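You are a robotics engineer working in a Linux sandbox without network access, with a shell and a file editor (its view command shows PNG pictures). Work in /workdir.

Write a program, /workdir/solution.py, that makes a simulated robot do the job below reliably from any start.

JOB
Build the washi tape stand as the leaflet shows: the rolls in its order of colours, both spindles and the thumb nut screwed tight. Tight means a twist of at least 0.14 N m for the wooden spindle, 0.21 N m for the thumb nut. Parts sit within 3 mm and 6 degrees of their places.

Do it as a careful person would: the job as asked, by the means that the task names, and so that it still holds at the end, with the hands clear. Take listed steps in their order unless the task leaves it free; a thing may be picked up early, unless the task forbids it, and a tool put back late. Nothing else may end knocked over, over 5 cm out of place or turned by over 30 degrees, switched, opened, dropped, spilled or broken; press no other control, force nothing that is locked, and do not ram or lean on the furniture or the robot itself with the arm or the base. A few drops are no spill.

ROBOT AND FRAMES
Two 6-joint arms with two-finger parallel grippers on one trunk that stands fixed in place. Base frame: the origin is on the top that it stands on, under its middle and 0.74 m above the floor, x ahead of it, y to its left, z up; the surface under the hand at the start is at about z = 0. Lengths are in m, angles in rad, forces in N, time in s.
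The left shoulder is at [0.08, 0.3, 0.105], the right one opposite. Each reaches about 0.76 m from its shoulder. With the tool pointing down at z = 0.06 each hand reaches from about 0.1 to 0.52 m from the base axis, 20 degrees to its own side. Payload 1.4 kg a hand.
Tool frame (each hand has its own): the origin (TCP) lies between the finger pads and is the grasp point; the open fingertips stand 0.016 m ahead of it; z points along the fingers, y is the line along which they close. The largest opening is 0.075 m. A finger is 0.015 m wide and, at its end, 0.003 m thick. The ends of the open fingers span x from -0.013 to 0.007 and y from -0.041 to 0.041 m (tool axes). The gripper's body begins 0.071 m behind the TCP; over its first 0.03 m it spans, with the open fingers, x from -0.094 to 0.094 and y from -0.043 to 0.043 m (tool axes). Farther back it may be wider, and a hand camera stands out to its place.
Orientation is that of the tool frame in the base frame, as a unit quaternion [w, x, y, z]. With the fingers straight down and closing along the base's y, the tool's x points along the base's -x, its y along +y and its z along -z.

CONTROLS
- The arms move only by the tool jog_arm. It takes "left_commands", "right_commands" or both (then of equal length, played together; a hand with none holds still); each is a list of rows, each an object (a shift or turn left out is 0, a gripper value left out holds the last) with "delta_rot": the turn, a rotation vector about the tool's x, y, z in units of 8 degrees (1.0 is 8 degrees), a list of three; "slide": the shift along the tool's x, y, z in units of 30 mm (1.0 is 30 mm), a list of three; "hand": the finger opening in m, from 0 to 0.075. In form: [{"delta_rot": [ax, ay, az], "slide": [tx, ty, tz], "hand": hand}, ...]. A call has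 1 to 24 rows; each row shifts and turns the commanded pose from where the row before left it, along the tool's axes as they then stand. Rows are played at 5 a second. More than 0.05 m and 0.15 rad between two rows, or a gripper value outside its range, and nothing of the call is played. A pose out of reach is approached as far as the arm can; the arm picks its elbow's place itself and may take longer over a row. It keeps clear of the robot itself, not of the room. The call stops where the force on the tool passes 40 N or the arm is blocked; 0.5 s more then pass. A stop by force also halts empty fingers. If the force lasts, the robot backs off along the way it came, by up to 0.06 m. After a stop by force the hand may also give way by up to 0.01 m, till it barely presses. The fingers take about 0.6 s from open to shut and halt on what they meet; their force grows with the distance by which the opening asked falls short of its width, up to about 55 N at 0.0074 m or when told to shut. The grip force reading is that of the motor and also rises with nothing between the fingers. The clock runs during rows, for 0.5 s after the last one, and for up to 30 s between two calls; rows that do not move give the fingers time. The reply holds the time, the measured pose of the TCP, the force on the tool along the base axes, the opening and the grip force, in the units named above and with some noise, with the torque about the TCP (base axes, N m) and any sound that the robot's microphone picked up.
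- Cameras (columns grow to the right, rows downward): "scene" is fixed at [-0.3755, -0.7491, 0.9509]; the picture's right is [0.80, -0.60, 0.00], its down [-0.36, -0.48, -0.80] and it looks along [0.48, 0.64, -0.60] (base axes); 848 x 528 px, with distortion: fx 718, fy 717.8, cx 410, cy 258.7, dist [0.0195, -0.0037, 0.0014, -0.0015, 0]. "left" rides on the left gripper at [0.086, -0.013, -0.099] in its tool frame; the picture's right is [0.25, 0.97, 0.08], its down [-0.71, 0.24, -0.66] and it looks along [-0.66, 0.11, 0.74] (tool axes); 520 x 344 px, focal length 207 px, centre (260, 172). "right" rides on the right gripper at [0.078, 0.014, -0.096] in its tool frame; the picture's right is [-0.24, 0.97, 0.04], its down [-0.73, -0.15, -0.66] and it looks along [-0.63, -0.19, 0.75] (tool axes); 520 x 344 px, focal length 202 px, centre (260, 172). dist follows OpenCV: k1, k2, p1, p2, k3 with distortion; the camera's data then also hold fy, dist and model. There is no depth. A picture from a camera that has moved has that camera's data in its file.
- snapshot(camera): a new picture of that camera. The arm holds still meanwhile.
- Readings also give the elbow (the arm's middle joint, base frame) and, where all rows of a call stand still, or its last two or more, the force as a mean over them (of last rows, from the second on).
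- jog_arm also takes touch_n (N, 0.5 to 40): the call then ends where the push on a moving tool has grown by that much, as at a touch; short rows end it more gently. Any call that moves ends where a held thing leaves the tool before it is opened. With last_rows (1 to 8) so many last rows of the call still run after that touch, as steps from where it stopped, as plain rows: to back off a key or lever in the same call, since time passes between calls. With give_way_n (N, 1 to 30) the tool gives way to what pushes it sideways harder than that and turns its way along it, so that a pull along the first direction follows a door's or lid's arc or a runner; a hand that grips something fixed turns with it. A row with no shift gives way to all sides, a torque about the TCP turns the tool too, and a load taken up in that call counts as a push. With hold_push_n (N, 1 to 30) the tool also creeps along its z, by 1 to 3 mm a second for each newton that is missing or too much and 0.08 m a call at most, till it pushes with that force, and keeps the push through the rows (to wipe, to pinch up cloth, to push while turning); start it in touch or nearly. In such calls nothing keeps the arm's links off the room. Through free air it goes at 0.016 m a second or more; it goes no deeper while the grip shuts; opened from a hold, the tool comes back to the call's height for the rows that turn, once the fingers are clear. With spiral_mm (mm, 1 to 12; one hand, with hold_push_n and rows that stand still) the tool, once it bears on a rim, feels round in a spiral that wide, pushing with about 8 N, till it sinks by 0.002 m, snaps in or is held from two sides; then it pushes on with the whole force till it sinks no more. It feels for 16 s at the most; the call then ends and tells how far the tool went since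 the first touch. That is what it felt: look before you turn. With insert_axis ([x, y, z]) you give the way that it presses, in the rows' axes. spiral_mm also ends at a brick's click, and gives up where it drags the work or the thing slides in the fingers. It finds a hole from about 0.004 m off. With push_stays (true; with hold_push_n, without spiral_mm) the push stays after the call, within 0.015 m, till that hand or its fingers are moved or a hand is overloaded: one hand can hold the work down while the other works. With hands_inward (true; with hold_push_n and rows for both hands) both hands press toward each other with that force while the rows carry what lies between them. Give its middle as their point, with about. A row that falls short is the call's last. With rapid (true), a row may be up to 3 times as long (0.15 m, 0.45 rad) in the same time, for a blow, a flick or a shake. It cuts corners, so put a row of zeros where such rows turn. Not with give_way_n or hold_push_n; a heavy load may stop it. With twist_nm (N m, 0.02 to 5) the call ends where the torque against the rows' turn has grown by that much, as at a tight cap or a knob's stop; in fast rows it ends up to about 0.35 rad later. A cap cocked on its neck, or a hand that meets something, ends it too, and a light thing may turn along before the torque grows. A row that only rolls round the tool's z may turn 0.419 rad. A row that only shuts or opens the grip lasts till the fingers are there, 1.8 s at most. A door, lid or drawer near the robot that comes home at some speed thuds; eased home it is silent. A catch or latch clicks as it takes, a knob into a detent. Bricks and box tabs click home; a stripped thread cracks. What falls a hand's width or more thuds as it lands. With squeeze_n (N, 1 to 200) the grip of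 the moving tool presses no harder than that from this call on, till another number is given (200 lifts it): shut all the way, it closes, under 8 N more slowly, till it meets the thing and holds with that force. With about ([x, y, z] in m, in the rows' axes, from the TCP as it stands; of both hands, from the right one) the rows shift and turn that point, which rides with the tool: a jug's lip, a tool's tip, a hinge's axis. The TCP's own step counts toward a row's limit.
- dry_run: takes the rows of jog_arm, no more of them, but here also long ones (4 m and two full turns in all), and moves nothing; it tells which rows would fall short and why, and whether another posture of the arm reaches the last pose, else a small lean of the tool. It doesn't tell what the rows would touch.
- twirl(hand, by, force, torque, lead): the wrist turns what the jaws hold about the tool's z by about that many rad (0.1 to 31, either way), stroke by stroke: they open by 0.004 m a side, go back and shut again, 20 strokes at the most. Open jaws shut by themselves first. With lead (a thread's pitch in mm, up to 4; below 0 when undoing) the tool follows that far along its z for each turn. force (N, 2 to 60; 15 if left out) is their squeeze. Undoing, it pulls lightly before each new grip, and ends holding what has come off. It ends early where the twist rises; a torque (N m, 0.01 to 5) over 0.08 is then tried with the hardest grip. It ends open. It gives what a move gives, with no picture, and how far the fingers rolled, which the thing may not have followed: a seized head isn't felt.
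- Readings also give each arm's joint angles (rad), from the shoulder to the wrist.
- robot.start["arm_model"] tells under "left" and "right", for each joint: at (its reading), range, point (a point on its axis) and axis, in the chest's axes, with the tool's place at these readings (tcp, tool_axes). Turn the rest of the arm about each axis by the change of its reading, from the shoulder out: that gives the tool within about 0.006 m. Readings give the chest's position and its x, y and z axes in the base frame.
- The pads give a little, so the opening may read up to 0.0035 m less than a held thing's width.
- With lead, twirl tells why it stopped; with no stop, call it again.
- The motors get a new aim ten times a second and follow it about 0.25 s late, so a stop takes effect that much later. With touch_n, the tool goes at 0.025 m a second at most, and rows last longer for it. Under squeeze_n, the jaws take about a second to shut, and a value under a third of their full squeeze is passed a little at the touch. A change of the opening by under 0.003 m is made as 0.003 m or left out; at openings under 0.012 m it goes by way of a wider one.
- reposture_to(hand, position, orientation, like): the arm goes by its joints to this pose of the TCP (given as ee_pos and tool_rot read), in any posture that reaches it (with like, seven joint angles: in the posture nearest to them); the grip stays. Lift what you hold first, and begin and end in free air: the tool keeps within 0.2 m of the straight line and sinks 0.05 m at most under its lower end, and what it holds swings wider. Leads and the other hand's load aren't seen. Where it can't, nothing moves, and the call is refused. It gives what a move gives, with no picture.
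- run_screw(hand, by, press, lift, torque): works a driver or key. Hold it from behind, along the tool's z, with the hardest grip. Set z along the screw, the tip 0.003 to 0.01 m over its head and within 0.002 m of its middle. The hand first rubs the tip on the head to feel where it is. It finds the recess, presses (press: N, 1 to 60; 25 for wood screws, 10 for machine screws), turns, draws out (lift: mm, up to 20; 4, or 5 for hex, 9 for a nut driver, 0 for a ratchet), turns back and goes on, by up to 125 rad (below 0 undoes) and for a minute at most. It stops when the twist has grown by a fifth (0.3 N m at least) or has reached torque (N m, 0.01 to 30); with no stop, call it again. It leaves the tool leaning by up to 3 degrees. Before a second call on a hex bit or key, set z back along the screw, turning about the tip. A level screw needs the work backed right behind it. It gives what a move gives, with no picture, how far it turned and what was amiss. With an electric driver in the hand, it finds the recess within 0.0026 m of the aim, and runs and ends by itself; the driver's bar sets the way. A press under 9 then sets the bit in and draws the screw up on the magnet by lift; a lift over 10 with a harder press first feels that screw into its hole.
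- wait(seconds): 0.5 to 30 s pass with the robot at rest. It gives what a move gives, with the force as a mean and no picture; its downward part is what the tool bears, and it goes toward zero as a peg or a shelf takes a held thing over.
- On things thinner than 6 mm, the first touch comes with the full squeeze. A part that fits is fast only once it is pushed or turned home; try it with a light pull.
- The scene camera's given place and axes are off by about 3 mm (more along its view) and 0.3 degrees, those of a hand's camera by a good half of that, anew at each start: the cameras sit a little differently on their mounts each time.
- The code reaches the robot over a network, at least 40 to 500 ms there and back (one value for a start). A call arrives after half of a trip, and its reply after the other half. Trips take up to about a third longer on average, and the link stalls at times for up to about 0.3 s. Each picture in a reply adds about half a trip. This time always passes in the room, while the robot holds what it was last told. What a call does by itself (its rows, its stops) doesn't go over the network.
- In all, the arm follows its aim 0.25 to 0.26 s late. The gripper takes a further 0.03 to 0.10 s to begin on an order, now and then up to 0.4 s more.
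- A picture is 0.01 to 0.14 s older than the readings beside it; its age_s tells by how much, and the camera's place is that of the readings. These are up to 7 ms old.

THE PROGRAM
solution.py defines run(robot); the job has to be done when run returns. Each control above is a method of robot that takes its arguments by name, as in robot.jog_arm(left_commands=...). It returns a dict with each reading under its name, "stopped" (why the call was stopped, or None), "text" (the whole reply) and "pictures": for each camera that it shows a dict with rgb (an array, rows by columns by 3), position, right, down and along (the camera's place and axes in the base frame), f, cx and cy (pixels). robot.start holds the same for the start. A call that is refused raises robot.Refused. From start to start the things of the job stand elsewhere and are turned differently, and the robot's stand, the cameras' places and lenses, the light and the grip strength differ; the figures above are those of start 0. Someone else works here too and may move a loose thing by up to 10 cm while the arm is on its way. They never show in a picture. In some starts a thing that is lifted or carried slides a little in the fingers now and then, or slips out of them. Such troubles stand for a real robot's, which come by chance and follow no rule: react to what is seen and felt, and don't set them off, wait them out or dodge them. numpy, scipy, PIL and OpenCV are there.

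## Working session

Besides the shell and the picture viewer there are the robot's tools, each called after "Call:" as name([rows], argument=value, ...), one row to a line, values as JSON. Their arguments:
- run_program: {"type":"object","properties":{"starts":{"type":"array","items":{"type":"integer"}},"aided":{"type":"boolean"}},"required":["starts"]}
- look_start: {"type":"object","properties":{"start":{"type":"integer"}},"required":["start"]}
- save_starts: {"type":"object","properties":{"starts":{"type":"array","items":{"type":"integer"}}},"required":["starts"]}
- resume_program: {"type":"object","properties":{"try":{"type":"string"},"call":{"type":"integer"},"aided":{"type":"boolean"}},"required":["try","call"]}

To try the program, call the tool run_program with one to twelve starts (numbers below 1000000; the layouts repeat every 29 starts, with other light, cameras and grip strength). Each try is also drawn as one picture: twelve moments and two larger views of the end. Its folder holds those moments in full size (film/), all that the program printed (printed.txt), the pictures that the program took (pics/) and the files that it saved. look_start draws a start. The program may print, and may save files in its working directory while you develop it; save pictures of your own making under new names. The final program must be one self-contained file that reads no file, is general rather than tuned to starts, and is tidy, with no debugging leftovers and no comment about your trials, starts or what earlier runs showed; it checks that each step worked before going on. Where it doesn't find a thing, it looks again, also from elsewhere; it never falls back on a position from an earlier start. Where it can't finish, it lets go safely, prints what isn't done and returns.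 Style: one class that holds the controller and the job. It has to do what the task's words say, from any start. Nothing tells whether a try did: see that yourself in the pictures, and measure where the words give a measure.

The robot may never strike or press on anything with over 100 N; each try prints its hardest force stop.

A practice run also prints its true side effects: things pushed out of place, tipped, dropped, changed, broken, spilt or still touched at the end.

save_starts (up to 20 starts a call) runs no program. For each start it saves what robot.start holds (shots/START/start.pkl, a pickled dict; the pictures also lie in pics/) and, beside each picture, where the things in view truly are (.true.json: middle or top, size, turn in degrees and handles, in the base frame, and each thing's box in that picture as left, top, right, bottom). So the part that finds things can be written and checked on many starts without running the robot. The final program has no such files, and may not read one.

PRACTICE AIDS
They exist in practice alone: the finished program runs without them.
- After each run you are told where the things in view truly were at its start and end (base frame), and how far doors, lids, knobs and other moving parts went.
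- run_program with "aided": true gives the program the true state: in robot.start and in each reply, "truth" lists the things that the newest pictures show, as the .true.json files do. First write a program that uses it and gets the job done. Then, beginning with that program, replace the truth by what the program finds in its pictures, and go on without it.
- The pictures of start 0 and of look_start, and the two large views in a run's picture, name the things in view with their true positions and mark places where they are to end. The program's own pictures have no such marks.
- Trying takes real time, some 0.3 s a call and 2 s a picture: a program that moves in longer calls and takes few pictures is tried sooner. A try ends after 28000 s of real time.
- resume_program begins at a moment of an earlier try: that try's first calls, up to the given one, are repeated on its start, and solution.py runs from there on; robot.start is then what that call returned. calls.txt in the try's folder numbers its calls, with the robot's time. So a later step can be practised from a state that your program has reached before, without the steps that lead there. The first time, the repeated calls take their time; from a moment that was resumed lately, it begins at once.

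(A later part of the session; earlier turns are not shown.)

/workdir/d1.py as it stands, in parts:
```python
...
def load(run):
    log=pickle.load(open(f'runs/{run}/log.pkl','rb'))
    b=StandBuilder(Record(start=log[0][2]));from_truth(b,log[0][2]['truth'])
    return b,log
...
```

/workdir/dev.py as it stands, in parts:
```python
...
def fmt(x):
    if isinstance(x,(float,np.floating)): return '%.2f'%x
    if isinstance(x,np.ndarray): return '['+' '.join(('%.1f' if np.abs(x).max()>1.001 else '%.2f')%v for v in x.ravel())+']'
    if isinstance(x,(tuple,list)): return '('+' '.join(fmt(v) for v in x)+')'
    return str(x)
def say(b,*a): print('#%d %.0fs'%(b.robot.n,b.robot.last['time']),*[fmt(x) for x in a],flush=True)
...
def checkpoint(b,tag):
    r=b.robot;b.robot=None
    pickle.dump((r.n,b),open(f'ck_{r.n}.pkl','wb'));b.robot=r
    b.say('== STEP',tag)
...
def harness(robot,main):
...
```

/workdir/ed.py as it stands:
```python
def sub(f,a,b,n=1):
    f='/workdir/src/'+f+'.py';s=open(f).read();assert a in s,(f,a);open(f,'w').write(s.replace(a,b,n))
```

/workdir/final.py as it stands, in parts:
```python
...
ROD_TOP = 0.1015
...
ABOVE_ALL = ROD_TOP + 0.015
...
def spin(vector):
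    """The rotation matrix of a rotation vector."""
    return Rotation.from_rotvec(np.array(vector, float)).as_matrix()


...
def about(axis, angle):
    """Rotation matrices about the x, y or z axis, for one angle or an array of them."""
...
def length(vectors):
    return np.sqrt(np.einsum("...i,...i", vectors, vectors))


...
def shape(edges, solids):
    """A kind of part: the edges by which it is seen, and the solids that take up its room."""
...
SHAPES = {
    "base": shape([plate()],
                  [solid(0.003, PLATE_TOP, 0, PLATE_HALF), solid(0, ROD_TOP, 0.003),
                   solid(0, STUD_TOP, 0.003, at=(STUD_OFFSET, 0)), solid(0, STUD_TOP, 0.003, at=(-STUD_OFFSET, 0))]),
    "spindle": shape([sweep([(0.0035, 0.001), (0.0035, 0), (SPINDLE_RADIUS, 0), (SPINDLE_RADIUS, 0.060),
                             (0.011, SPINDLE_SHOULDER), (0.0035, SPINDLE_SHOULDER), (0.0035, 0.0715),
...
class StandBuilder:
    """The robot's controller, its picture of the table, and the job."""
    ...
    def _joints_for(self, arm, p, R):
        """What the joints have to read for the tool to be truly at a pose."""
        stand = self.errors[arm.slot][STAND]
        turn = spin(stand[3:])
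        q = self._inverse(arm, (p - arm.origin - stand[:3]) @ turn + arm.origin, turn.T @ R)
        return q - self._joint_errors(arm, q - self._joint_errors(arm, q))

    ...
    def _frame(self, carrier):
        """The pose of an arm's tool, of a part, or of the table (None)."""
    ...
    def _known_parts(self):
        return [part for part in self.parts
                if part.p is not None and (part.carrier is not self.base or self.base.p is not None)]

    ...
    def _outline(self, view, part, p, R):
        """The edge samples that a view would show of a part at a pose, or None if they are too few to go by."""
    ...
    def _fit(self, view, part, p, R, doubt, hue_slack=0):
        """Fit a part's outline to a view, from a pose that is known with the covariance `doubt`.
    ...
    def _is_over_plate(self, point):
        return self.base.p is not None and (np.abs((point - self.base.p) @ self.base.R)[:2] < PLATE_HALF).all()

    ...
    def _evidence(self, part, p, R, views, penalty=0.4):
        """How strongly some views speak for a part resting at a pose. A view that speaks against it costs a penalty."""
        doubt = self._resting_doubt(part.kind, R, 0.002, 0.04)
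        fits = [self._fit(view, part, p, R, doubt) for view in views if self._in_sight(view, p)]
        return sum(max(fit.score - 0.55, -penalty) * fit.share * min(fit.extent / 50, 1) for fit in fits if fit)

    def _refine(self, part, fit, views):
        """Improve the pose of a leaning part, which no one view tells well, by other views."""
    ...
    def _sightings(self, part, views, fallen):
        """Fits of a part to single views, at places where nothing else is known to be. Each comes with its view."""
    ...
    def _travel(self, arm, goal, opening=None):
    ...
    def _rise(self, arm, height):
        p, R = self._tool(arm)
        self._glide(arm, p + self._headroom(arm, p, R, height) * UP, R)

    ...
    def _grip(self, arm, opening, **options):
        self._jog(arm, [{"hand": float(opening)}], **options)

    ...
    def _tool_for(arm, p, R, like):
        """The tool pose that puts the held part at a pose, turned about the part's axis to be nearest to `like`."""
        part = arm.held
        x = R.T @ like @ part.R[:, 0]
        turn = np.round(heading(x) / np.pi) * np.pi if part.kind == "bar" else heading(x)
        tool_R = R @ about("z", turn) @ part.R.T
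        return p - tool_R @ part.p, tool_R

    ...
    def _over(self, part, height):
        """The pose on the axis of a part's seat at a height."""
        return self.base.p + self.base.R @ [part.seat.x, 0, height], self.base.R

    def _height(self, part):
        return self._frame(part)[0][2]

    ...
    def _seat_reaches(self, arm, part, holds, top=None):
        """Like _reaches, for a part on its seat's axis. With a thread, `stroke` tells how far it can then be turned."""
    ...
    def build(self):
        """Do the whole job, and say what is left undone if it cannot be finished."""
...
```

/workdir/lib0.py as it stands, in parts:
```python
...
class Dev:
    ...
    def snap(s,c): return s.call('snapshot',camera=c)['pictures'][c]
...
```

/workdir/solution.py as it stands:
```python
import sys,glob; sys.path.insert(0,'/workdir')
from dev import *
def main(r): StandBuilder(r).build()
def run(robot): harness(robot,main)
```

```bash
cd /workdir && ls -la runs/044_start522 runs/043_start522 | head -50; df -h . | tail -1; ./s.sh 044; cat s.sh; ls shots | wc -l
```

```text
runs/043_start522:
total 1680
drwxr-xr-x   2 agent agent    4096 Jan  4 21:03 .
drwxr-xr-x 190 agent agent    4096 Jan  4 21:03 ..
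-rw-r--r--   1 agent agent   23617 Jan  1  1970 calls.txt
-rw-r--r--   1 agent agent 1576411 Jan  1  1970 film.png
-rw-r--r--   1 agent agent      91 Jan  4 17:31 printed.txt
-rw-r--r--   1 agent agent  105569 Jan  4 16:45 solution.py

runs/044_start522:
total 192580
drwxr-xr-x   2 agent agent     4096 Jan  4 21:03 .
drwxr-xr-x 190 agent agent     4096 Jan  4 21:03 ..
-rw-r--r--   1 agent agent    15166 Jan  1  1970 calls.txt
-rw-r--r--   1 agent agent  8789884 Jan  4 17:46 ck_214.pkl
-rw-r--r--   1 agent agent 22199134 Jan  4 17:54 ck_395.pkl
-rw-r--r--   1 agent agent 22199134 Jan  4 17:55 ck_450.pkl
-rw-r--r--   1 agent agent 22199132 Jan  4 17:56 ck_476.pkl
-rw-r--r--   1 agent agent 22199132 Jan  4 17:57 ck_500.pkl
-rw-r--r--   1 agent agent 22199132 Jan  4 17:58 ck_526.pkl
-rw-r--r--   1 agent agent  8789885 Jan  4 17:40 ck_55.pkl
-rw-r--r--   1 agent agent 22199128 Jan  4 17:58 ck_555.pkl
-rw-r--r--   1 agent agent 22199128 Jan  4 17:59 ck_581.pkl
-rw-r--r--   1 agent agent 22199126 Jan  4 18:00 ck_606.pkl
-rw-r--r--   1 agent agent  1632111 Jan  1  1970 film.png
-rw-r--r--   1 agent agent    23137 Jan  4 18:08 out.txt
-rw-r--r--   1 agent agent        0 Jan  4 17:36 printed.txt
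-rw-r--r--   1 agent agent      138 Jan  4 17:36 solution.py
-rw-r--r--   1 agent agent   329503 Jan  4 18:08 states.pkl
/dev/vda        252G   15G   67G  19% /
== runs/044_start522 1111111111111 0
#227 481s SETBACK ('the left arm  row 6 (left hand): the held thing left the tool
#617 1175s SETBACK ('the left arm  row 8 (left hand): the held thing left the tool
== runs/044_start529 1111111111111 0
#162 310s SETBACK ('the right spindle is not where it was')
== runs/044_start530 1111111111111 0
== runs/044_start531 1111111111111 0
#405 798s SETBACK ('the blue roll is not where it was')
== runs/044_start532 1111111111111 0
#556 896s SETBACK ('the right arm  row 3 (right hand): the held thing left the tool
== runs/044_start533 1111111111111 0
== runs/044_start534 1111111111111 0
#165 315s SETBACK ('the right spindle is not where it was')
== runs/044_start535 1111111111111 0
#!/bin/bash
for d in runs/$1*; do echo "== $d" $(awk '/== STEP/{if(n)printf "%s",c; n=1;c=0} /lined up/{c++} END{print c}' $d/out.txt) $(grep -c 'not tightened' $d/out.txt); grep -E 'SETBACK|tight route|shied|TEXT|Gave|Error' $d/out.txt | grep -v 'TEXT.*held thing left' | sed -E 's/RuntimeError//; s/; the commanded.*//; s/was stopped: stopped in//' | head -${2:-12} | cut -c1-150; done
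60
```

```bash
cd /workdir && sed -n '/STEP keeper/,/STEP thumb/p' runs/044_start522/out.txt | cut -c1-230; echo; sed -n '/STEP yellow/,/STEP purple/p' runs/044_start522/out.txt | cut -c1-230; grep -E "tightened" runs/044_*/out.txt | cut -c1-140
```

```text
#606 1156s == STEP keeper bar
#606 1156s plan keeper bar left cost 0.82 0.28 0.51 tilt -7.00 0 via None
#608 1160s  look 1 base None ()
#610 1163s  look 1 base None ()
#614 1169s seized 27.40 [-0.3 -0.0 16.8] [-1.8 0.3 0.2]
TEXT 616 ['stopped in row 8 (left hand): the held thing left the tool; the commanded pose is now the measured one']
#617 1175s SETBACK RuntimeError('the left arm was stopped: stopped in row 8 (left hand): the held thing left the tool; the commanded pose is now the measured one')
#627 1190s find keeper bar 4 1.19 [416.8 226.8 -0.4] [0.02 -0.05 1.00]
#627 1190s plan keeper bar left cost 1.37 0.36 0.60 tilt -7.00 0 via None
#629 1201s  look 2 base None ((left s 0.47))
#629 1201s settle 0 [3.0 3.6 -1.1]
#632 1204s  look 2 base None ()
#635 1209s seized 27.60 [0.2 0.0 17.5] [-2.3 0.5 1.0]
#638 1215s  look 4 base 0.99 () held 0.84 [0.8 -0.4 16.8] [-8.1 0.4]
#640 1217s  look 4 base 0.99 () held 0.80 [1.2 -0.3 16.3] [-8.1 0.6]
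#647 1226s lined up 6 ([0.3 0.6 105.5] [-0.07 -0.31])
#648 1227s first ([-0.6 -0.1 98.1] [0.8 -1.2]) [-2.9 1.4 -0.7]
#649 1228s push 6.00 1 0.00 sunk 3.72 ([0.4 0.0 94.4] [-0.65 0.43]) [1.3 -2.1 1.9] 0.05
#650 1229s push 6.00 1 0.00 sunk 0.91 ([-0.2 0.7 93.5] [-0.85 0.20]) [-0.7 0.9 5.5] -0.03
#652 1237s push 2.50 29 0.00 sunk 3.81 ([-0.3 -0.2 89.7] [0.09 0.02]) [1.6 -2.0 0.6] 0.00
#653 1238s push 6.00 1 0.00 sunk 5.15 ([-1.2 0.4 84.5] [-0.48 -0.05]) [1.0 -1.6 3.2] -0.02
#654 1239s down 81.50 ([-0.6 0.1 83.8] [-0.24 0.03]) [-0.1 -0.3 4.3]
#655 1239s  look 4 base 0.99 () held 0.78 [1.5 -0.3 16.3] [-8.2 0.6]
#655 1239s checked ([-0.9 0.2 84.0] [-0.20 -0.00]) 83.37
#658 1243s  look 4 base 0.83 ()
#658 1243s MOUNTED keeper bar [-0.5 0.5 83.3] (T [379.0 91.0 82.0] 88 0) (T [378.0 90.0 0.0] -92 0)
#658 1243s == STEP thumb nut

#500 1006s == STEP yellow roll
#500 1006s plan yellow roll right cost 2.48 0.32 0.68 tilt -35.00 0 via None
#504 1018s  look 2 base None ()
#506 1020s  look 2 base None ()
#512 1028s seized 42.60 [6.4 0.0 18.2] [-1.5 -0.9 1.0]
#515 1033s  look 5 base 0.98 ((left s 0.53)) held 0.98 [6.2 -0.2 17.6] [-31.9 0.3]
#517 1035s  look 4 base 0.92 ((left s 0.47)) held 0.96 [6.6 -0.6 17.8] [-32.0 0.4]
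#518 1036s lined up 1 ([0.5 -0.7 93.3] [-0.13 -0.05])
#519 1038s first ([0.9 -0.9 87.6] [0.17 0.36]) [-0.80 -0.30 -0.20]
#520 1039s push 6.00 1 0.00 sunk 8.12 ([0.6 0.0 79.4] [0.14 0.45]) [1.6 3.3 1.2] 0.02
#521 1040s push 6.00 1 0.00 sunk 6.78 ([0.7 0.6 72.7] [0.01 0.13]) [0.50 1.00 0.60] 0.01
#522 1042s down 49.00 ([0.6 1.0 48.7] [0.00 0.11]) [1.00 0.50 0.40]
#523 1042s  look 3 base None ((right  0.46) (left s 0.24)) held 0.84 [7.0 -0.8 17.3] [-32.9 0.4]
#523 1042s checked ([1.0 0.1 48.6] [0.5 1.2]) 47.99
#526 1046s  look 3 base None ((left s 0.46))
#526 1046s MOUNTED yellow roll [-47.9 -0.1 47.9] (T [380.0 137.0 48.0] -110 0) (T [378.0 90.0 0.0] -92 0)
#526 1046s == STEP purple roll
runs/044_start522/out.txt:#211 448s tightened [0.18 0.26 0.22 0.36 0.39]
runs/044_start522/out.txt:#360 777s tightened [0.23 0.31 0.34]
runs/044_start522/out.txt:#741 1427s tightened [0.07 0.27 0.22 0.29 0.33 0.35 0.43]
runs/044_start529/out.txt:#157 298s tightened [0.20 0.26 0.28 0.52]
runs/044_start529/out.txt:#301 576s tightened [0.24 0.27 0.23 0.37 0.30]
runs/044_start529/out.txt:#625 959s tightened [0.21 0.29 0.37 0.39 0.49]
runs/044_start530/out.txt:#214 453s tightened [0.16 0.25 0.46]
runs/044_start530/out.txt:#347 717s tightened [0.25 0.21 0.22 0.38 0.41]
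runs/044_start530/out.txt:#682 1216s tightened [0.16 0.18 0.31 0.27 0.35 0.37 0.43]
runs/044_start531/out.txt:#195 409s tightened [0.21 0.30 0.27 0.45]
runs/044_start531/out.txt:#310 663s tightened [0.16 0.21 0.27 0.27 0.26 0.36]
runs/044_start531/out.txt:#634 1192s tightened [0.25 0.34 0.37 0.41]
runs/044_start532/out.txt:#175 330s tightened [0.24 0.18 0.39]
runs/044_start532/out.txt:#288 550s tightened [0.26 0.37 0.24 0.32]
runs/044_start532/out.txt:#653 1087s tightened [0.20 0.17 0.10 0.11 0.22 0.27 0.33 0.39 0.47]
runs/044_start533/out.txt:#182 339s tightened [0.16 0.26 0.24 0.56]
runs/044_start533/out.txt:#334 576s tightened [0.19 0.26 0.26 0.40]
runs/044_start533/out.txt:#667 948s tightened [0.08 0.29 0.33 0.32 0.33 0.41 0.40]
runs/044_start534/out.txt:#160 301s tightened [0.22 0.30 0.28 0.40]
runs/044_start534/out.txt:#275 533s tightened [0.22 0.24 0.29 0.20 0.41]
runs/044_start534/out.txt:#587 920s tightened [0.06 0.22 0.29 0.46]
runs/044_start535/out.txt:#153 361s tightened [0.26 0.24 0.21 0.49]
runs/044_start535/out.txt:#291 674s tightened [0.20 0.26 0.40]
runs/044_start535/out.txt:#647 1298s tightened [0.14 0.26 0.26 0.32 0.41 0.52]
```

```bash
cd /workdir && for d in runs/0[234]*; do [ -f $d/out.txt ] || continue; grep -q "full\|StandBuilder(r).build" $d/solution.py || continue; awk -v d=$d '/== STEP/{s=$5" "$6} /SETBACK.*left the tool/{match($0,/row [0-9]+/); print d, s, substr($0,RSTART,RLENGTH)}' $d/out.txt; done | awk '{print}' | tail -70; ls -d runs/0[234]*/out.txt | wc -l
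```

```text
runs/021_start163 thumb nut row 1
runs/023_start148 left spindle row 21
runs/023_start169 left spindle row 3
runs/025_start186 left spindle row 1
runs/025_start186 brass tube row 1
runs/025_start186 purple roll row 1
runs/031_start180 right spindle row 5
runs/031_start188 right spindle row 19
runs/031_start188 right spindle row 8
runs/032_start217 right spindle row 8
runs/032_start223 keeper bar row 4
runs/036_start230 teal roll row 7
runs/037_start243 right spindle row 1
runs/038_start407 right spindle row 1
runs/038_start413 right spindle row 3
runs/039_start416 thumb nut row 3
runs/039_start425 right spindle row 1
runs/039_start426 teal roll row 13
runs/039_start427 orange roll row 3
runs/039_start429 right spindle row 4
runs/041_start453 right spindle row 3
runs/041_start453 thumb nut row 8
runs/041_start455 right spindle row 7
runs/042_start450 right spindle row 1
runs/042_start461 left spindle row 4
runs/044_start522 right spindle row 6
runs/044_start522 keeper bar row 8
runs/044_start532 thumb nut row 3
134
```

```bash
cd /workdir && cat drop2.py; cat flip1.py | head -40; cat rp.py; cat nv.py; cat smoke.py; grep -n "#D" src/d_find.py src/f_survey.py | cut -c1-200
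```

```text
"""practice: the whole job, but the jaws let go of the tube once on its way"""
import sys,glob; sys.path.insert(0,'/workdir')
from dev import *
done=set()
fetch=StandBuilder._fetch
def _fetch(b,part):
    arm=fetch(b,part)
    if part.kind in KINDS and part.name not in done:
        done.add(part.name);rng=np.random.default_rng(int(abs(b.base.p[0])*1e6))
        reach=b._seat_reaches(arm,part,None,part.seat.entry)
        goal=b._joints_for(arm,*b._tool_for(arm,*b._over(part,part.seat.entry+.014),reach.R[0,reach.cost.argmin()]))
        way=b._way([arm.q,*b._route(arm,goal,arm.gap)]);share=rng.uniform(.2,1)
        b._follow(arm,way[:int(share*len(way))+1:2]);b.say('DROPPING',part.name,share,b._frame(part)[0]*1e3)
        b._grip(arm,part.opening);b.robot.wait(seconds=1)
        raise RuntimeError('practice drop')
    return arm
KINDS=('nut',)
StandBuilder._fetch=_fetch
again=StandBuilder._find_again
def _again(b,part):
    b.checkpoint('again '+part.name)
    try: again(b,part)
    finally:
        key=part.name.split()[0] if part.kind=='roll' else ''
        b.say('AGAIN',part.name,part.p is not None and ((part.p+part.R@part.shape.middle)*1e3,np.degrees(np.arccos(np.clip(part.R[2,2],-1,1)))),[(np.array(t['centre'])*1e3,t['tilt']) for t in b.robot.truth or [] if key in t['name'] and part.kind in t['name'] and 'cap' not in t['name']])
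StandBuilder._find_again=_again
def main(r): StandBuilder(r).build()
def run(robot): harness(robot,main)
"""practice: drop the nut again and again, and fetch it each time"""
import sys,glob; sys.path.insert(0,'/workdir')
from dev import *
rng=np.random.default_rng(1)
def drop(b,arm):
    part=arm.held
    spots=[p for p,R in b._free_poses(part) if R[2,2]>.9]
    for _ in range(80):
        p=spots[rng.integers(len(spots))]+rng.normal(size=3)*[.02,.02,0]+rng.uniform(.05,.1)*UP
        R=about('z',rng.uniform(0,6.28))@about('y',rng.uniform(.3,1.2))
        reach=b._reaches(arm,part,None,p,R,(0,.02))
        if reach.cost.min()<6:
            b._travel(arm,b._joints_for(arm,*b._tool_for(arm,p,R,reach.R[0,reach.cost.argmin()])))
            b._grip(arm,part.opening);b.robot.wait(seconds=1);b.say('DROPPED',part.name,p*1e3)
            return
again=StandBuilder._find_again
def _again(b,part):
    b.checkpoint('again '+part.name)
    try: again(b,part)
    finally:
        b.say('AGAIN',part.name,part.p is not None and ((part.p+part.R@part.shape.middle)*1e3,np.degrees(np.arccos(np.clip(part.R[2,2],-1,1)))),[(np.array(t['centre'])*1e3,t['tilt']) for t in b.robot.truth or [] if 'thumb' in t['name']])
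StandBuilder._find_again=_again
def main(r):
    b=StandBuilder(r);b._survey();part=b.to_do[-1]
    for rnd in range(6):
        b.setbacks,b.false_alarms=int(rnd>0),set();b.say('== ROUND',rnd)
        for k in range(5):
            try:
                if b.setbacks: b._recover()
                b.handled=part;b._find_missing(part)
                arm=b._fetch(part);b._check_hold(arm)
                b.say('OK',k,b.true(part));drop(b,arm)
                break
            except RuntimeError: b.setback();b.setbacks+=1
        else:
            b.say('LOST',part.name);return
def run(robot): harness(robot,main)
"""replay of logged looks"""
import glob,functools
from dev import *
from mont import mont
@functools.lru_cache(3)
def load(run):
    run=glob.glob('runs/'+run+'*')[0]
    log=pickle.load(open(run+'/log.pkl','rb'));base,S=pickle.load(open(run+'/states.pkl','rb'))
    return run,log,base,{s[0]:s for s in S}
def dec(pic): return dict(pic,rgb=cv2.imdecode(pic['rgb'],1))
@functools.lru_cache(3)
def builder(run):
    run,log,base,S=load(run)
    n,b=pickle.load(open(sorted(glob.glob(run+'/ck_*.pkl'))[0],'rb'))
    for part in b.parts: part.shape=SHAPES[part.kind]
    return b
def replay(run,n):
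    b=builder(run);run,log,base,S=load(run)
    _,p,R,gap,poses,seen,sc=S[n]
    k=n-base
    while 'left_ee_pos' not in log[k][2]: k-=1
    b._read(log[k][2])
    (cam,pic),=log[n-base][2]['pictures'].items()
    for part in b.parts:
        part.carrier=None;part.p,part.R=poses.get(part.name,(None,np.eye(3)))
    v=b._make_view(cam,dec(pic));v.p,v.R=p,R
    return b,v,sc
def draw(v,fits,box,z=3):
    im=(255*np.clip(v.image*0.7,0,1)**0.8).astype(np.uint8)[...,::-1]
    im=cv2.resize(im,None,fx=z,fy=z,interpolation=cv2.INTER_CUBIC)
    for f in fits:
        if f:
            o,good=f.dbg
            for u,g in zip(o.pixels,good): cv2.circle(im,tuple((u*z+z/2).astype(int).tolist()),1,(0,255,0) if g else (0,0,255),-1)
    return im[z*box[1]:z*box[3],z*box[0]:z*box[2]]
if __name__=='__main__':
    ims=[];names=[]
    for item in sys.argv[1].split():
        run,n,key=item.split(':');b,v,sc=replay(run,int(n))
        P=[p for p in b.parts if key in p.name]
        fits=[b._fit(v,p,p.p,p.R,np.diag([.001,.001,.001,.02,.02,.02])**2) for p in P]
        c=np.clip(project(v,P[0].p+P[0].R@P[0].shape.middle).astype(int),65,[455,279]).tolist()
        ims.append(draw(v,fits,[c[0]-65,c[1]-65,c[0]+65,c[1]+65]));names.append(n+' '+' '.join('%.2f'%f.score for f in fits if f))
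    cv2.imwrite('tmp/m1.jpg',mont(ims,min(4,len(ims)),1,names))
"""crops of the nut in logged looks, without overlay"""
from rp import *
ims=[];names=[]
for item in sys.argv[1].split():
    run,n=item.split(':');b,v,sc=replay(run,int(n))
    P=[p for p in b.parts if 'nut' in p.name][0]
    h=int(sys.argv[2]) if len(sys.argv)>2 else 36
    c=np.clip(project(v,P.p+P.R@P.shape.middle).astype(int),h,[520-h,344-h]).tolist()
    ims.append(draw(v,[],[c[0]-h,c[1]-h,c[0]+h,c[1]+h],z=4));names.append(run[-3:]+':'+n)
cv2.imwrite('tmp/m1.jpg',mont(ims,min(5,len(ims)),1,names))
import sys;sys.argv=['','[]']
import core;adm=core.StandBuilder._admits
from g9 import *
i=6
s=pickle.load(open(f'shots/{i}/start.pkl','rb'));b=StandBuilder(Record(start=s,dry=True,dry_run=lambda **k:{'text':str(len(list(k.values())[0]))},jog_arm=lambda **k:dict(s,stopped=None)));from_truth(b,truth(i));b.floor=0;b.bare[:]=True;b.wall[:]=.55
StandBuilder.say=lambda b,*a:print(*[fmt(x) for x in a]);StandBuilder._admits=adm;b._make_way_for=lambda a:None
for part in b.to_do[::4]:
    t=time.time();pl=b._plan(part);q=b._joints_for(pl.arm,pl.p+b._headroom(pl.arm,pl.p,pl.R,.04)*UP,pl.R);print(part.name,len(b._route(pl.arm,q,.06)),b._clearance(pl.arm,q[None],.06)[:,0],time.time()-t);b._travel(pl.arm,q,.06)
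src/d_find.py:100:        self.debug = candidates #D
src/d_find.py:101:        if len(views) > 1: self.say('find', part.name, len(views), evidence, fit and fit.p * 1e3, fit and fit.R[:, 2]) #D
src/d_find.py:137:        self.say('label', vote, np.degrees(heading(self.base.R[:, 0]))) #D
src/f_survey.py:52:        if self.bare.any(): return #D
src/f_survey.py:137:        self.said(view, arm) #D
```

```bash
cd /workdir && sed -n 66,112p src/d_find.py; sed -n 85,125p src/f_survey.py; grep -n "_rise(arm, 0.035)" -B8 -A3 src/g_carry.py
```

```text
        for view in 2 * views:
            new = self._in_sight(view, fit.p) and self._fit(view, part, fit.p, fit.R, doubt)
            if new and new.score > MATCH:
                fit.p, fit.R = new.p, new.R
                doubt = np.linalg.inv(np.linalg.inv(doubt) + 0.1 * new.information)

    def _sightings(self, part, views, fallen):
        """Fits of a part to single views, at places where nothing else is known to be. Each comes with its view."""
        places = []
        for view in views:
            for pixel, direction in self._patches(view, part):
                for R, height in self._ways_to_rest(part, direction, fallen):
                    middle = cast(view, pixel, height + PLATE_TOP)
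                    if not self._is_over_plate(middle):
                        middle = cast(view, pixel, height)
                    p = middle - R @ part.shape.middle
                    if sum(length(place - p) < 0.012 for place in places) > (12 if fallen else 3):
                        continue
                    if fallen or not self._is_taken(middle + (0.007 - height) * UP, part, 0.006):
                        fit = self._fit(view, part, p, R, self._resting_doubt(part.kind, R, 0.004, 0.12))
                        if fit and fit.score > 0.65 and fit.share > 0.6:
                            places.append(fit.p)
                            if is_askew(fit.R):
                                self._refine(part, fit, views)
                            if not self._is_taken(fit.p + fit.R @ part.shape.middle, part, 0.002):
                                yield fit, view

    def _find(self, part, views, needed, fallen=False):
        """Search views for a part that rests on the table or the base. Tells whether there was the evidence needed."""
        part.p, part.carrier, part.misses = None, None, 0
        penalty = 0.4 if needed > 0.4 else 0.05
        candidates = [(self._evidence(part, fit.p, fit.R, views, penalty) * (0.75 if anyhow else 1), fit, view)
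                      for anyhow in {False, fallen} for fit, view in self._sightings(part, views, anyhow)]
        evidence, fit, view = max(candidates, key=lambda candidate: candidate[0], default=(0, None, None))
        self.debug = candidates #D
        if len(views) > 1: self.say('find', part.name, len(views), evidence, fit and fit.p * 1e3, fit and fit.R[:, 2]) #D
        if evidence < needed:
            return False
        self._rest(part, fit.p, fit.R, 0.05, 0.3)
        with self._recalled(view):
            self._learn(self._relative_motion(view, part, part.p), fit.information, np.zeros(6))
        self.covariance[part.slot, part.slot] += self._resting_doubt(part.kind, part.R, 0.001, 0.02)
        return True

    @contextmanager
    def _recalled(self, view):
        """For a while, take an arm to be as it was when its camera took a view."""
        raise RuntimeError("the label on the base cannot be seen")

    def _find_on_seat(self, part, views):
        """Whether some views show a part on its seat."""
        if part is self.base or self.base.p is None:
            return False
        heights = part.seat.z + THREAD_LENGTH * np.array([0, 0.5, 1] if part.seat.twist else [0])
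        evidence = [self._evidence(part, *self._over(part, height), views) for height in heights]
        if max(evidence) > 0.4:
            self._seat(part, heights[np.argmax(evidence)])
        return max(evidence) > 0.4

    def _find_again(self, part):
        """Look for a part that is not where it was: first round its last place, then all over the table."""
        searches = [(self._look_everywhere(), 0.55), (self._look_everywhere(), 0.35)]
        last, mounted = None if part.p is None else self._frame(part)[0], part.carrier is self.base
        if last is not None:
            around = last * [1, 1, 0] + np.mgrid[-2:3, -2:3, 0:1].reshape(3, -1).T * 0.045
            searches.insert(0, (self._look_at(self.busy, around, 4), 0.5))
        part.p, self.floor, views = None, ABOVE_ALL, []
        try:
            for search, needed in searches:
                views += search
                if self._find_on_seat(part, views) or self._find(part, views, needed, part is not self.base):
                    break
        finally:
            part.misses, self.floor = 0, 0.0
        if part.p is None:
            if not mounted:
                raise RuntimeError(f"the {part.name} cannot be found")
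            self._seat(part, part.seat.z)
        if last is not None and length(self._frame(part)[0] - last) < 0.004:
            self.false_alarms.add(part.name)
        if part is self.base:
            self._find_front(views)

    def _find_missing(self, needed):
        """Look for the loose parts, and for the one that is needed now, if they have been missed."""
        for part in [needed, *self.parts]:
            if (part.carrier is None or part is needed) and (part.p is None or part.misses > 1):
                self._find_again(part)
90-            self._glide(arm, part.p + part.R @ offset + lower * UP, part.R @ axes)
91-        self._settle(arm, part.p + part.R @ offset, (0.0007, 0.0005, 0.0007))
92-        self._seize(arm, part)
93-        arm.held = part
94-        self._hand_over(part, arm)
95-        self._add_doubt(part, [0.0005, 0.005, 0.0005, 0.05, 0.01, 0.05])
96-        self._centre_in_jaws(part)
97-        self.say('seized', arm.gap * 1e3, part.p * 1e3, arm.force) #D
98:        self._rise(arm, 0.035)
99-
100-    def _check_hold(self, arm, least=0.002):
101-        """Make sure that the jaws still have their part, and see how it sits in them."""
```

```bash
cd /workdir && export OMP_NUM_THREADS=1 OPENBLAS_NUM_THREADS=1 && cp -r src src_bak11 && cp final.py final_v2.py && python3 - <<'E'
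from ed import sub
sub('d_find', '''    def _find(self, part, views, needed, fallen=False):
        """Search views for a part that rests on the table or the base. Tells whether there was the evidence needed."""
        part.p, part.carrier, part.misses = None, None, 0
        penalty = 0.4 if needed > 0.4 else 0.05
        candidates = [(self._evidence(part, fit.p, fit.R, views, penalty) * (0.75 if anyhow else 1), fit, view)
                      for anyhow in {False, fallen} for fit, view in self._sightings(part, views, anyhow)]
''', '''    def _sightings_on_stand(self, part, views):
        """Like _sightings, for a flat part that has come to lie on top of something in the stand."""
        tops = []
        for other in self._known_parts():
            if other is self.base or other.carrier is self.base:
                p, R = self._frame(other)
                for top in (p + R @ [*body.at, body.high] for body in other.shape.solids):
                    if all(length(top - known) > 0.008 for known in tops):
                        tops += [top] * (part.kind == "roll" or top[2] > part.seat.z - 0.005)
        turns = np.linspace(-0.3, 0.3, 7) if part.kind == "bar" else [0]
        lean = 0.012 / max(part.shape.size, 0.04)
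        doubt = np.diag(np.square([0.01, 0.01, 0.005, 0.2, 0.2, 0.1]))
        for top in tops:
            outlines = [(self._outline(view, part, top, self.base.R), view) for view in views]
            outlines = sorted((pair for pair in outlines if pair[0]), key=lambda pair: -pair[0].extent * pair[0].share)
            for (_, view), turn, tilt in product(outlines[:2], turns, lean * np.r_[np.eye(3), -np.eye(2, 3)] * [1, 1, 0]):
                R = self.base.R @ about("z", turn) @ spin(tilt)
                fit = self._fit(view, part, top + part.shape.middle - R @ part.shape.middle, R, doubt)
                if fit and fit.score > 0.65:
                    self._refine(part, fit, views)
                    yield fit, view

    def _find(self, part, views, needed, fallen=False):
        """Search views for a part that rests on the table or the base. Tells whether there was the evidence needed."""
        part.p, part.carrier, part.misses = None, None, 0
        penalty = 0.4 if needed > 0.4 else 0.05
        candidates = [(self._evidence(part, fit.p, fit.R, views, penalty) * (0.75 if anyhow else 1), fit, view)
                      for anyhow in {False, fallen} for fit, view in self._sightings(part, views, anyhow)]
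        if fallen and part.shape.height < 0.02 and all(evidence < needed for evidence, _, _ in candidates):
            candidates = [(self._evidence(part, fit.p, fit.R, views), fit, view)
                          for fit, view in self._sightings_on_stand(part, views)]
''')
sub('g_carry', '''        self._rise(arm, 0.035)

    def _check_hold''', '''        on_stand = self._is_over_plate(self._frame(part)[0])
        self._rise(arm, max(on_stand * (ABOVE_ALL - self._height(part)), 0.035))

    def _check_hold''')
E
python3 build.py
cat > drop3.py <<'E'
"""practice: the whole job, but the jaws let go of flat parts over the stand"""
import sys,glob,lzma; sys.path.insert(0,'/workdir')
from dev import *
count={};rng=None
fetch=StandBuilder._fetch
def _fetch(b,part):
    global rng
    arm=fetch(b,part)
    rng=rng or np.random.default_rng(int(abs(b.base.p[0])*1e7))
    n=count[part.name]=count.get(part.name,0)+1
    if (part.kind=='roll' and n==1 and rng.random()<P_ROLL) or (part.kind in('bar','nut') and n<=2):
        reach=b._seat_reaches(arm,part,None,part.seat.entry)
        off=about('z',rng.uniform(0,6.28))[:,0]*rng.uniform(.001,.016)
        h=part.seat.entry+rng.uniform(.004,.014)
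        if rng.random()<.3: off=b.base.R@[rng.uniform(-.05,.05)-part.seat.x,rng.uniform(-.006,.006),0];h=ROD_TOP+.01
        p,R=b._over(part,h);R=R@about('z',rng.normal()*.1)
        b._travel(arm,b._joints_for(arm,*b._tool_for(arm,p+off,R,reach.R[0,reach.cost.argmin()])))
        b.say('DROPPING',part.name,(b._frame(part)[0]-b.base.p)@b.base.R*1e3)
        b._grip(arm,part.opening);b.robot.wait(seconds=1)
        raise RuntimeError('practice drop')
    return arm
P_ROLL=.3
StandBuilder._fetch=_fetch
def truths(b,part):
    key=part.name.split()[0] if part.kind=='roll' else ''
    return [((np.array(t['centre'])-b.base.p)@b.base.R*1e3,t['tilt']) for t in b.robot.truth or [] if key in t['name'] and part.kind in t['name'] and 'cap' not in t['name']]
seat=StandBuilder._find_on_seat
def _seat(b,part,views):
    if len(views)==4:
        r=b.robot;b.robot=None
        slim=[Record(**dict(vars(v),figures={},tints=None,image=np.float16(v.image),glare=np.float16(v.glare))) for v in views]
        dbg=b.__dict__.pop('debug',None)
        pickle.dump((b,part,slim,T.get(part.name)),open(f'case_{r.n}.pkl','wb'));b.robot=r
    return seat(b,part,views)
StandBuilder._find_on_seat=_seat
T={};snap=StandBuilder._snapshot
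def _snap(b,camera):
    v=snap(b,camera)
    if b.base.p is not None and truths(b,b.handled): T[b.handled.name]=truths(b,b.handled)
    return v
StandBuilder._snapshot=_snap
again=StandBuilder._find_again
def _again(b,part):
    try: again(b,part)
    except RuntimeError as e: raise KeyError(str(e))
    finally:
        p,R=b._frame(part) if part.p is not None else (None,None)
        b.say('AGAIN',part.name,part.p is not None and ((p+R@part.shape.middle-b.base.p)@b.base.R*1e3,np.degrees(np.arccos(np.clip(R[2,2],-1,1)))),'seat'*(part.carrier is b.base),T.get(part.name))
StandBuilder._find_again=_again
def main(r): StandBuilder(r).build()
def run(robot): harness(robot,main)
E
sed -i "s/    r=b.robot;b.robot=None\$/    r=b.robot;b.robot=None;b.__dict__.pop('debug',None)/" dev.py; grep -n "pop('debug" dev.py
cat > q1.py <<'E'
from dev import *
n,b=pickle.load(open('runs/044_start522/ck_606.pkl','rb'))
for part in b.parts: part.shape=SHAPES[part.kind]
views=list({id(c[2]):c[2] for c in b.debug}.values());print(len(views))
StandBuilder.say=lambda b,*a:print(*[fmt(x) for x in a])
for part in (b.rolls[-1],b.to_do[0],b.to_do[1]):
    t=time.time();p=part.p;part.p=None;L=list(b._sightings_on_stand(part,views));print(part.name,len(L),time.time()-t);part.p=p
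E
python3 q1.py
```

```text
unused own in _relative_motion
45:    r=b.robot;b.robot=None;b.__dict__.pop('debug',None)
3
pink roll 0 2.274526596069336Traceback (most recent call last):
  File "/workdir/q1.py", line 7, in <module>
    t=time.time();p=part.p;part.p=None;L=list(b._sightings_on_stand(part,views));print(part.name,len(L),time.time()-t);part.p=p
                                         ~~~~^^^^^^^^^^^^^^^^^^^^^^^^^^^^^^^^^^^
  File "/workdir/core.py", line 1073, in _sightings_on_stand
    tops += [top] * (part.kind == "roll" or top[2] > part.seat.z - 0.005)
            ~~~~~~^~~~~~~~~~~~~~~~~~~~~~~~~~~~~~~~~~~~~~~~~~~~~~~~~~~~~~~
TypeError: can't multiply sequence by non-int of type 'numpy.bool'
```

```bash
cd /workdir && export OMP_NUM_THREADS=1 OPENBLAS_NUM_THREADS=1 && python3 - <<'E'
from ed import sub
sub('d_find', '''                    if all(length(top - known) > 0.008 for known in tops):
                        tops += [top] * (part.kind == "roll" or top[2] > part.seat.z - 0.005)
''', '''                    if top[2] > lowest and all(length(top - known) > 0.008 for known in tops):
                        tops.append(top)
''')
sub('d_find', '''        tops = []
''', '''        tops, lowest = [], 0 if part.kind == "roll" else part.seat.z - 0.005
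''')
E
python3 build.py; python3 q1.py; cp drop3.py solution.py
```

```text
unused own in _relative_motion
3
pink roll 0 2.150789260864258
keeper bar 0 23.914578199386597
thumb nut 5 0.787186861038208
```

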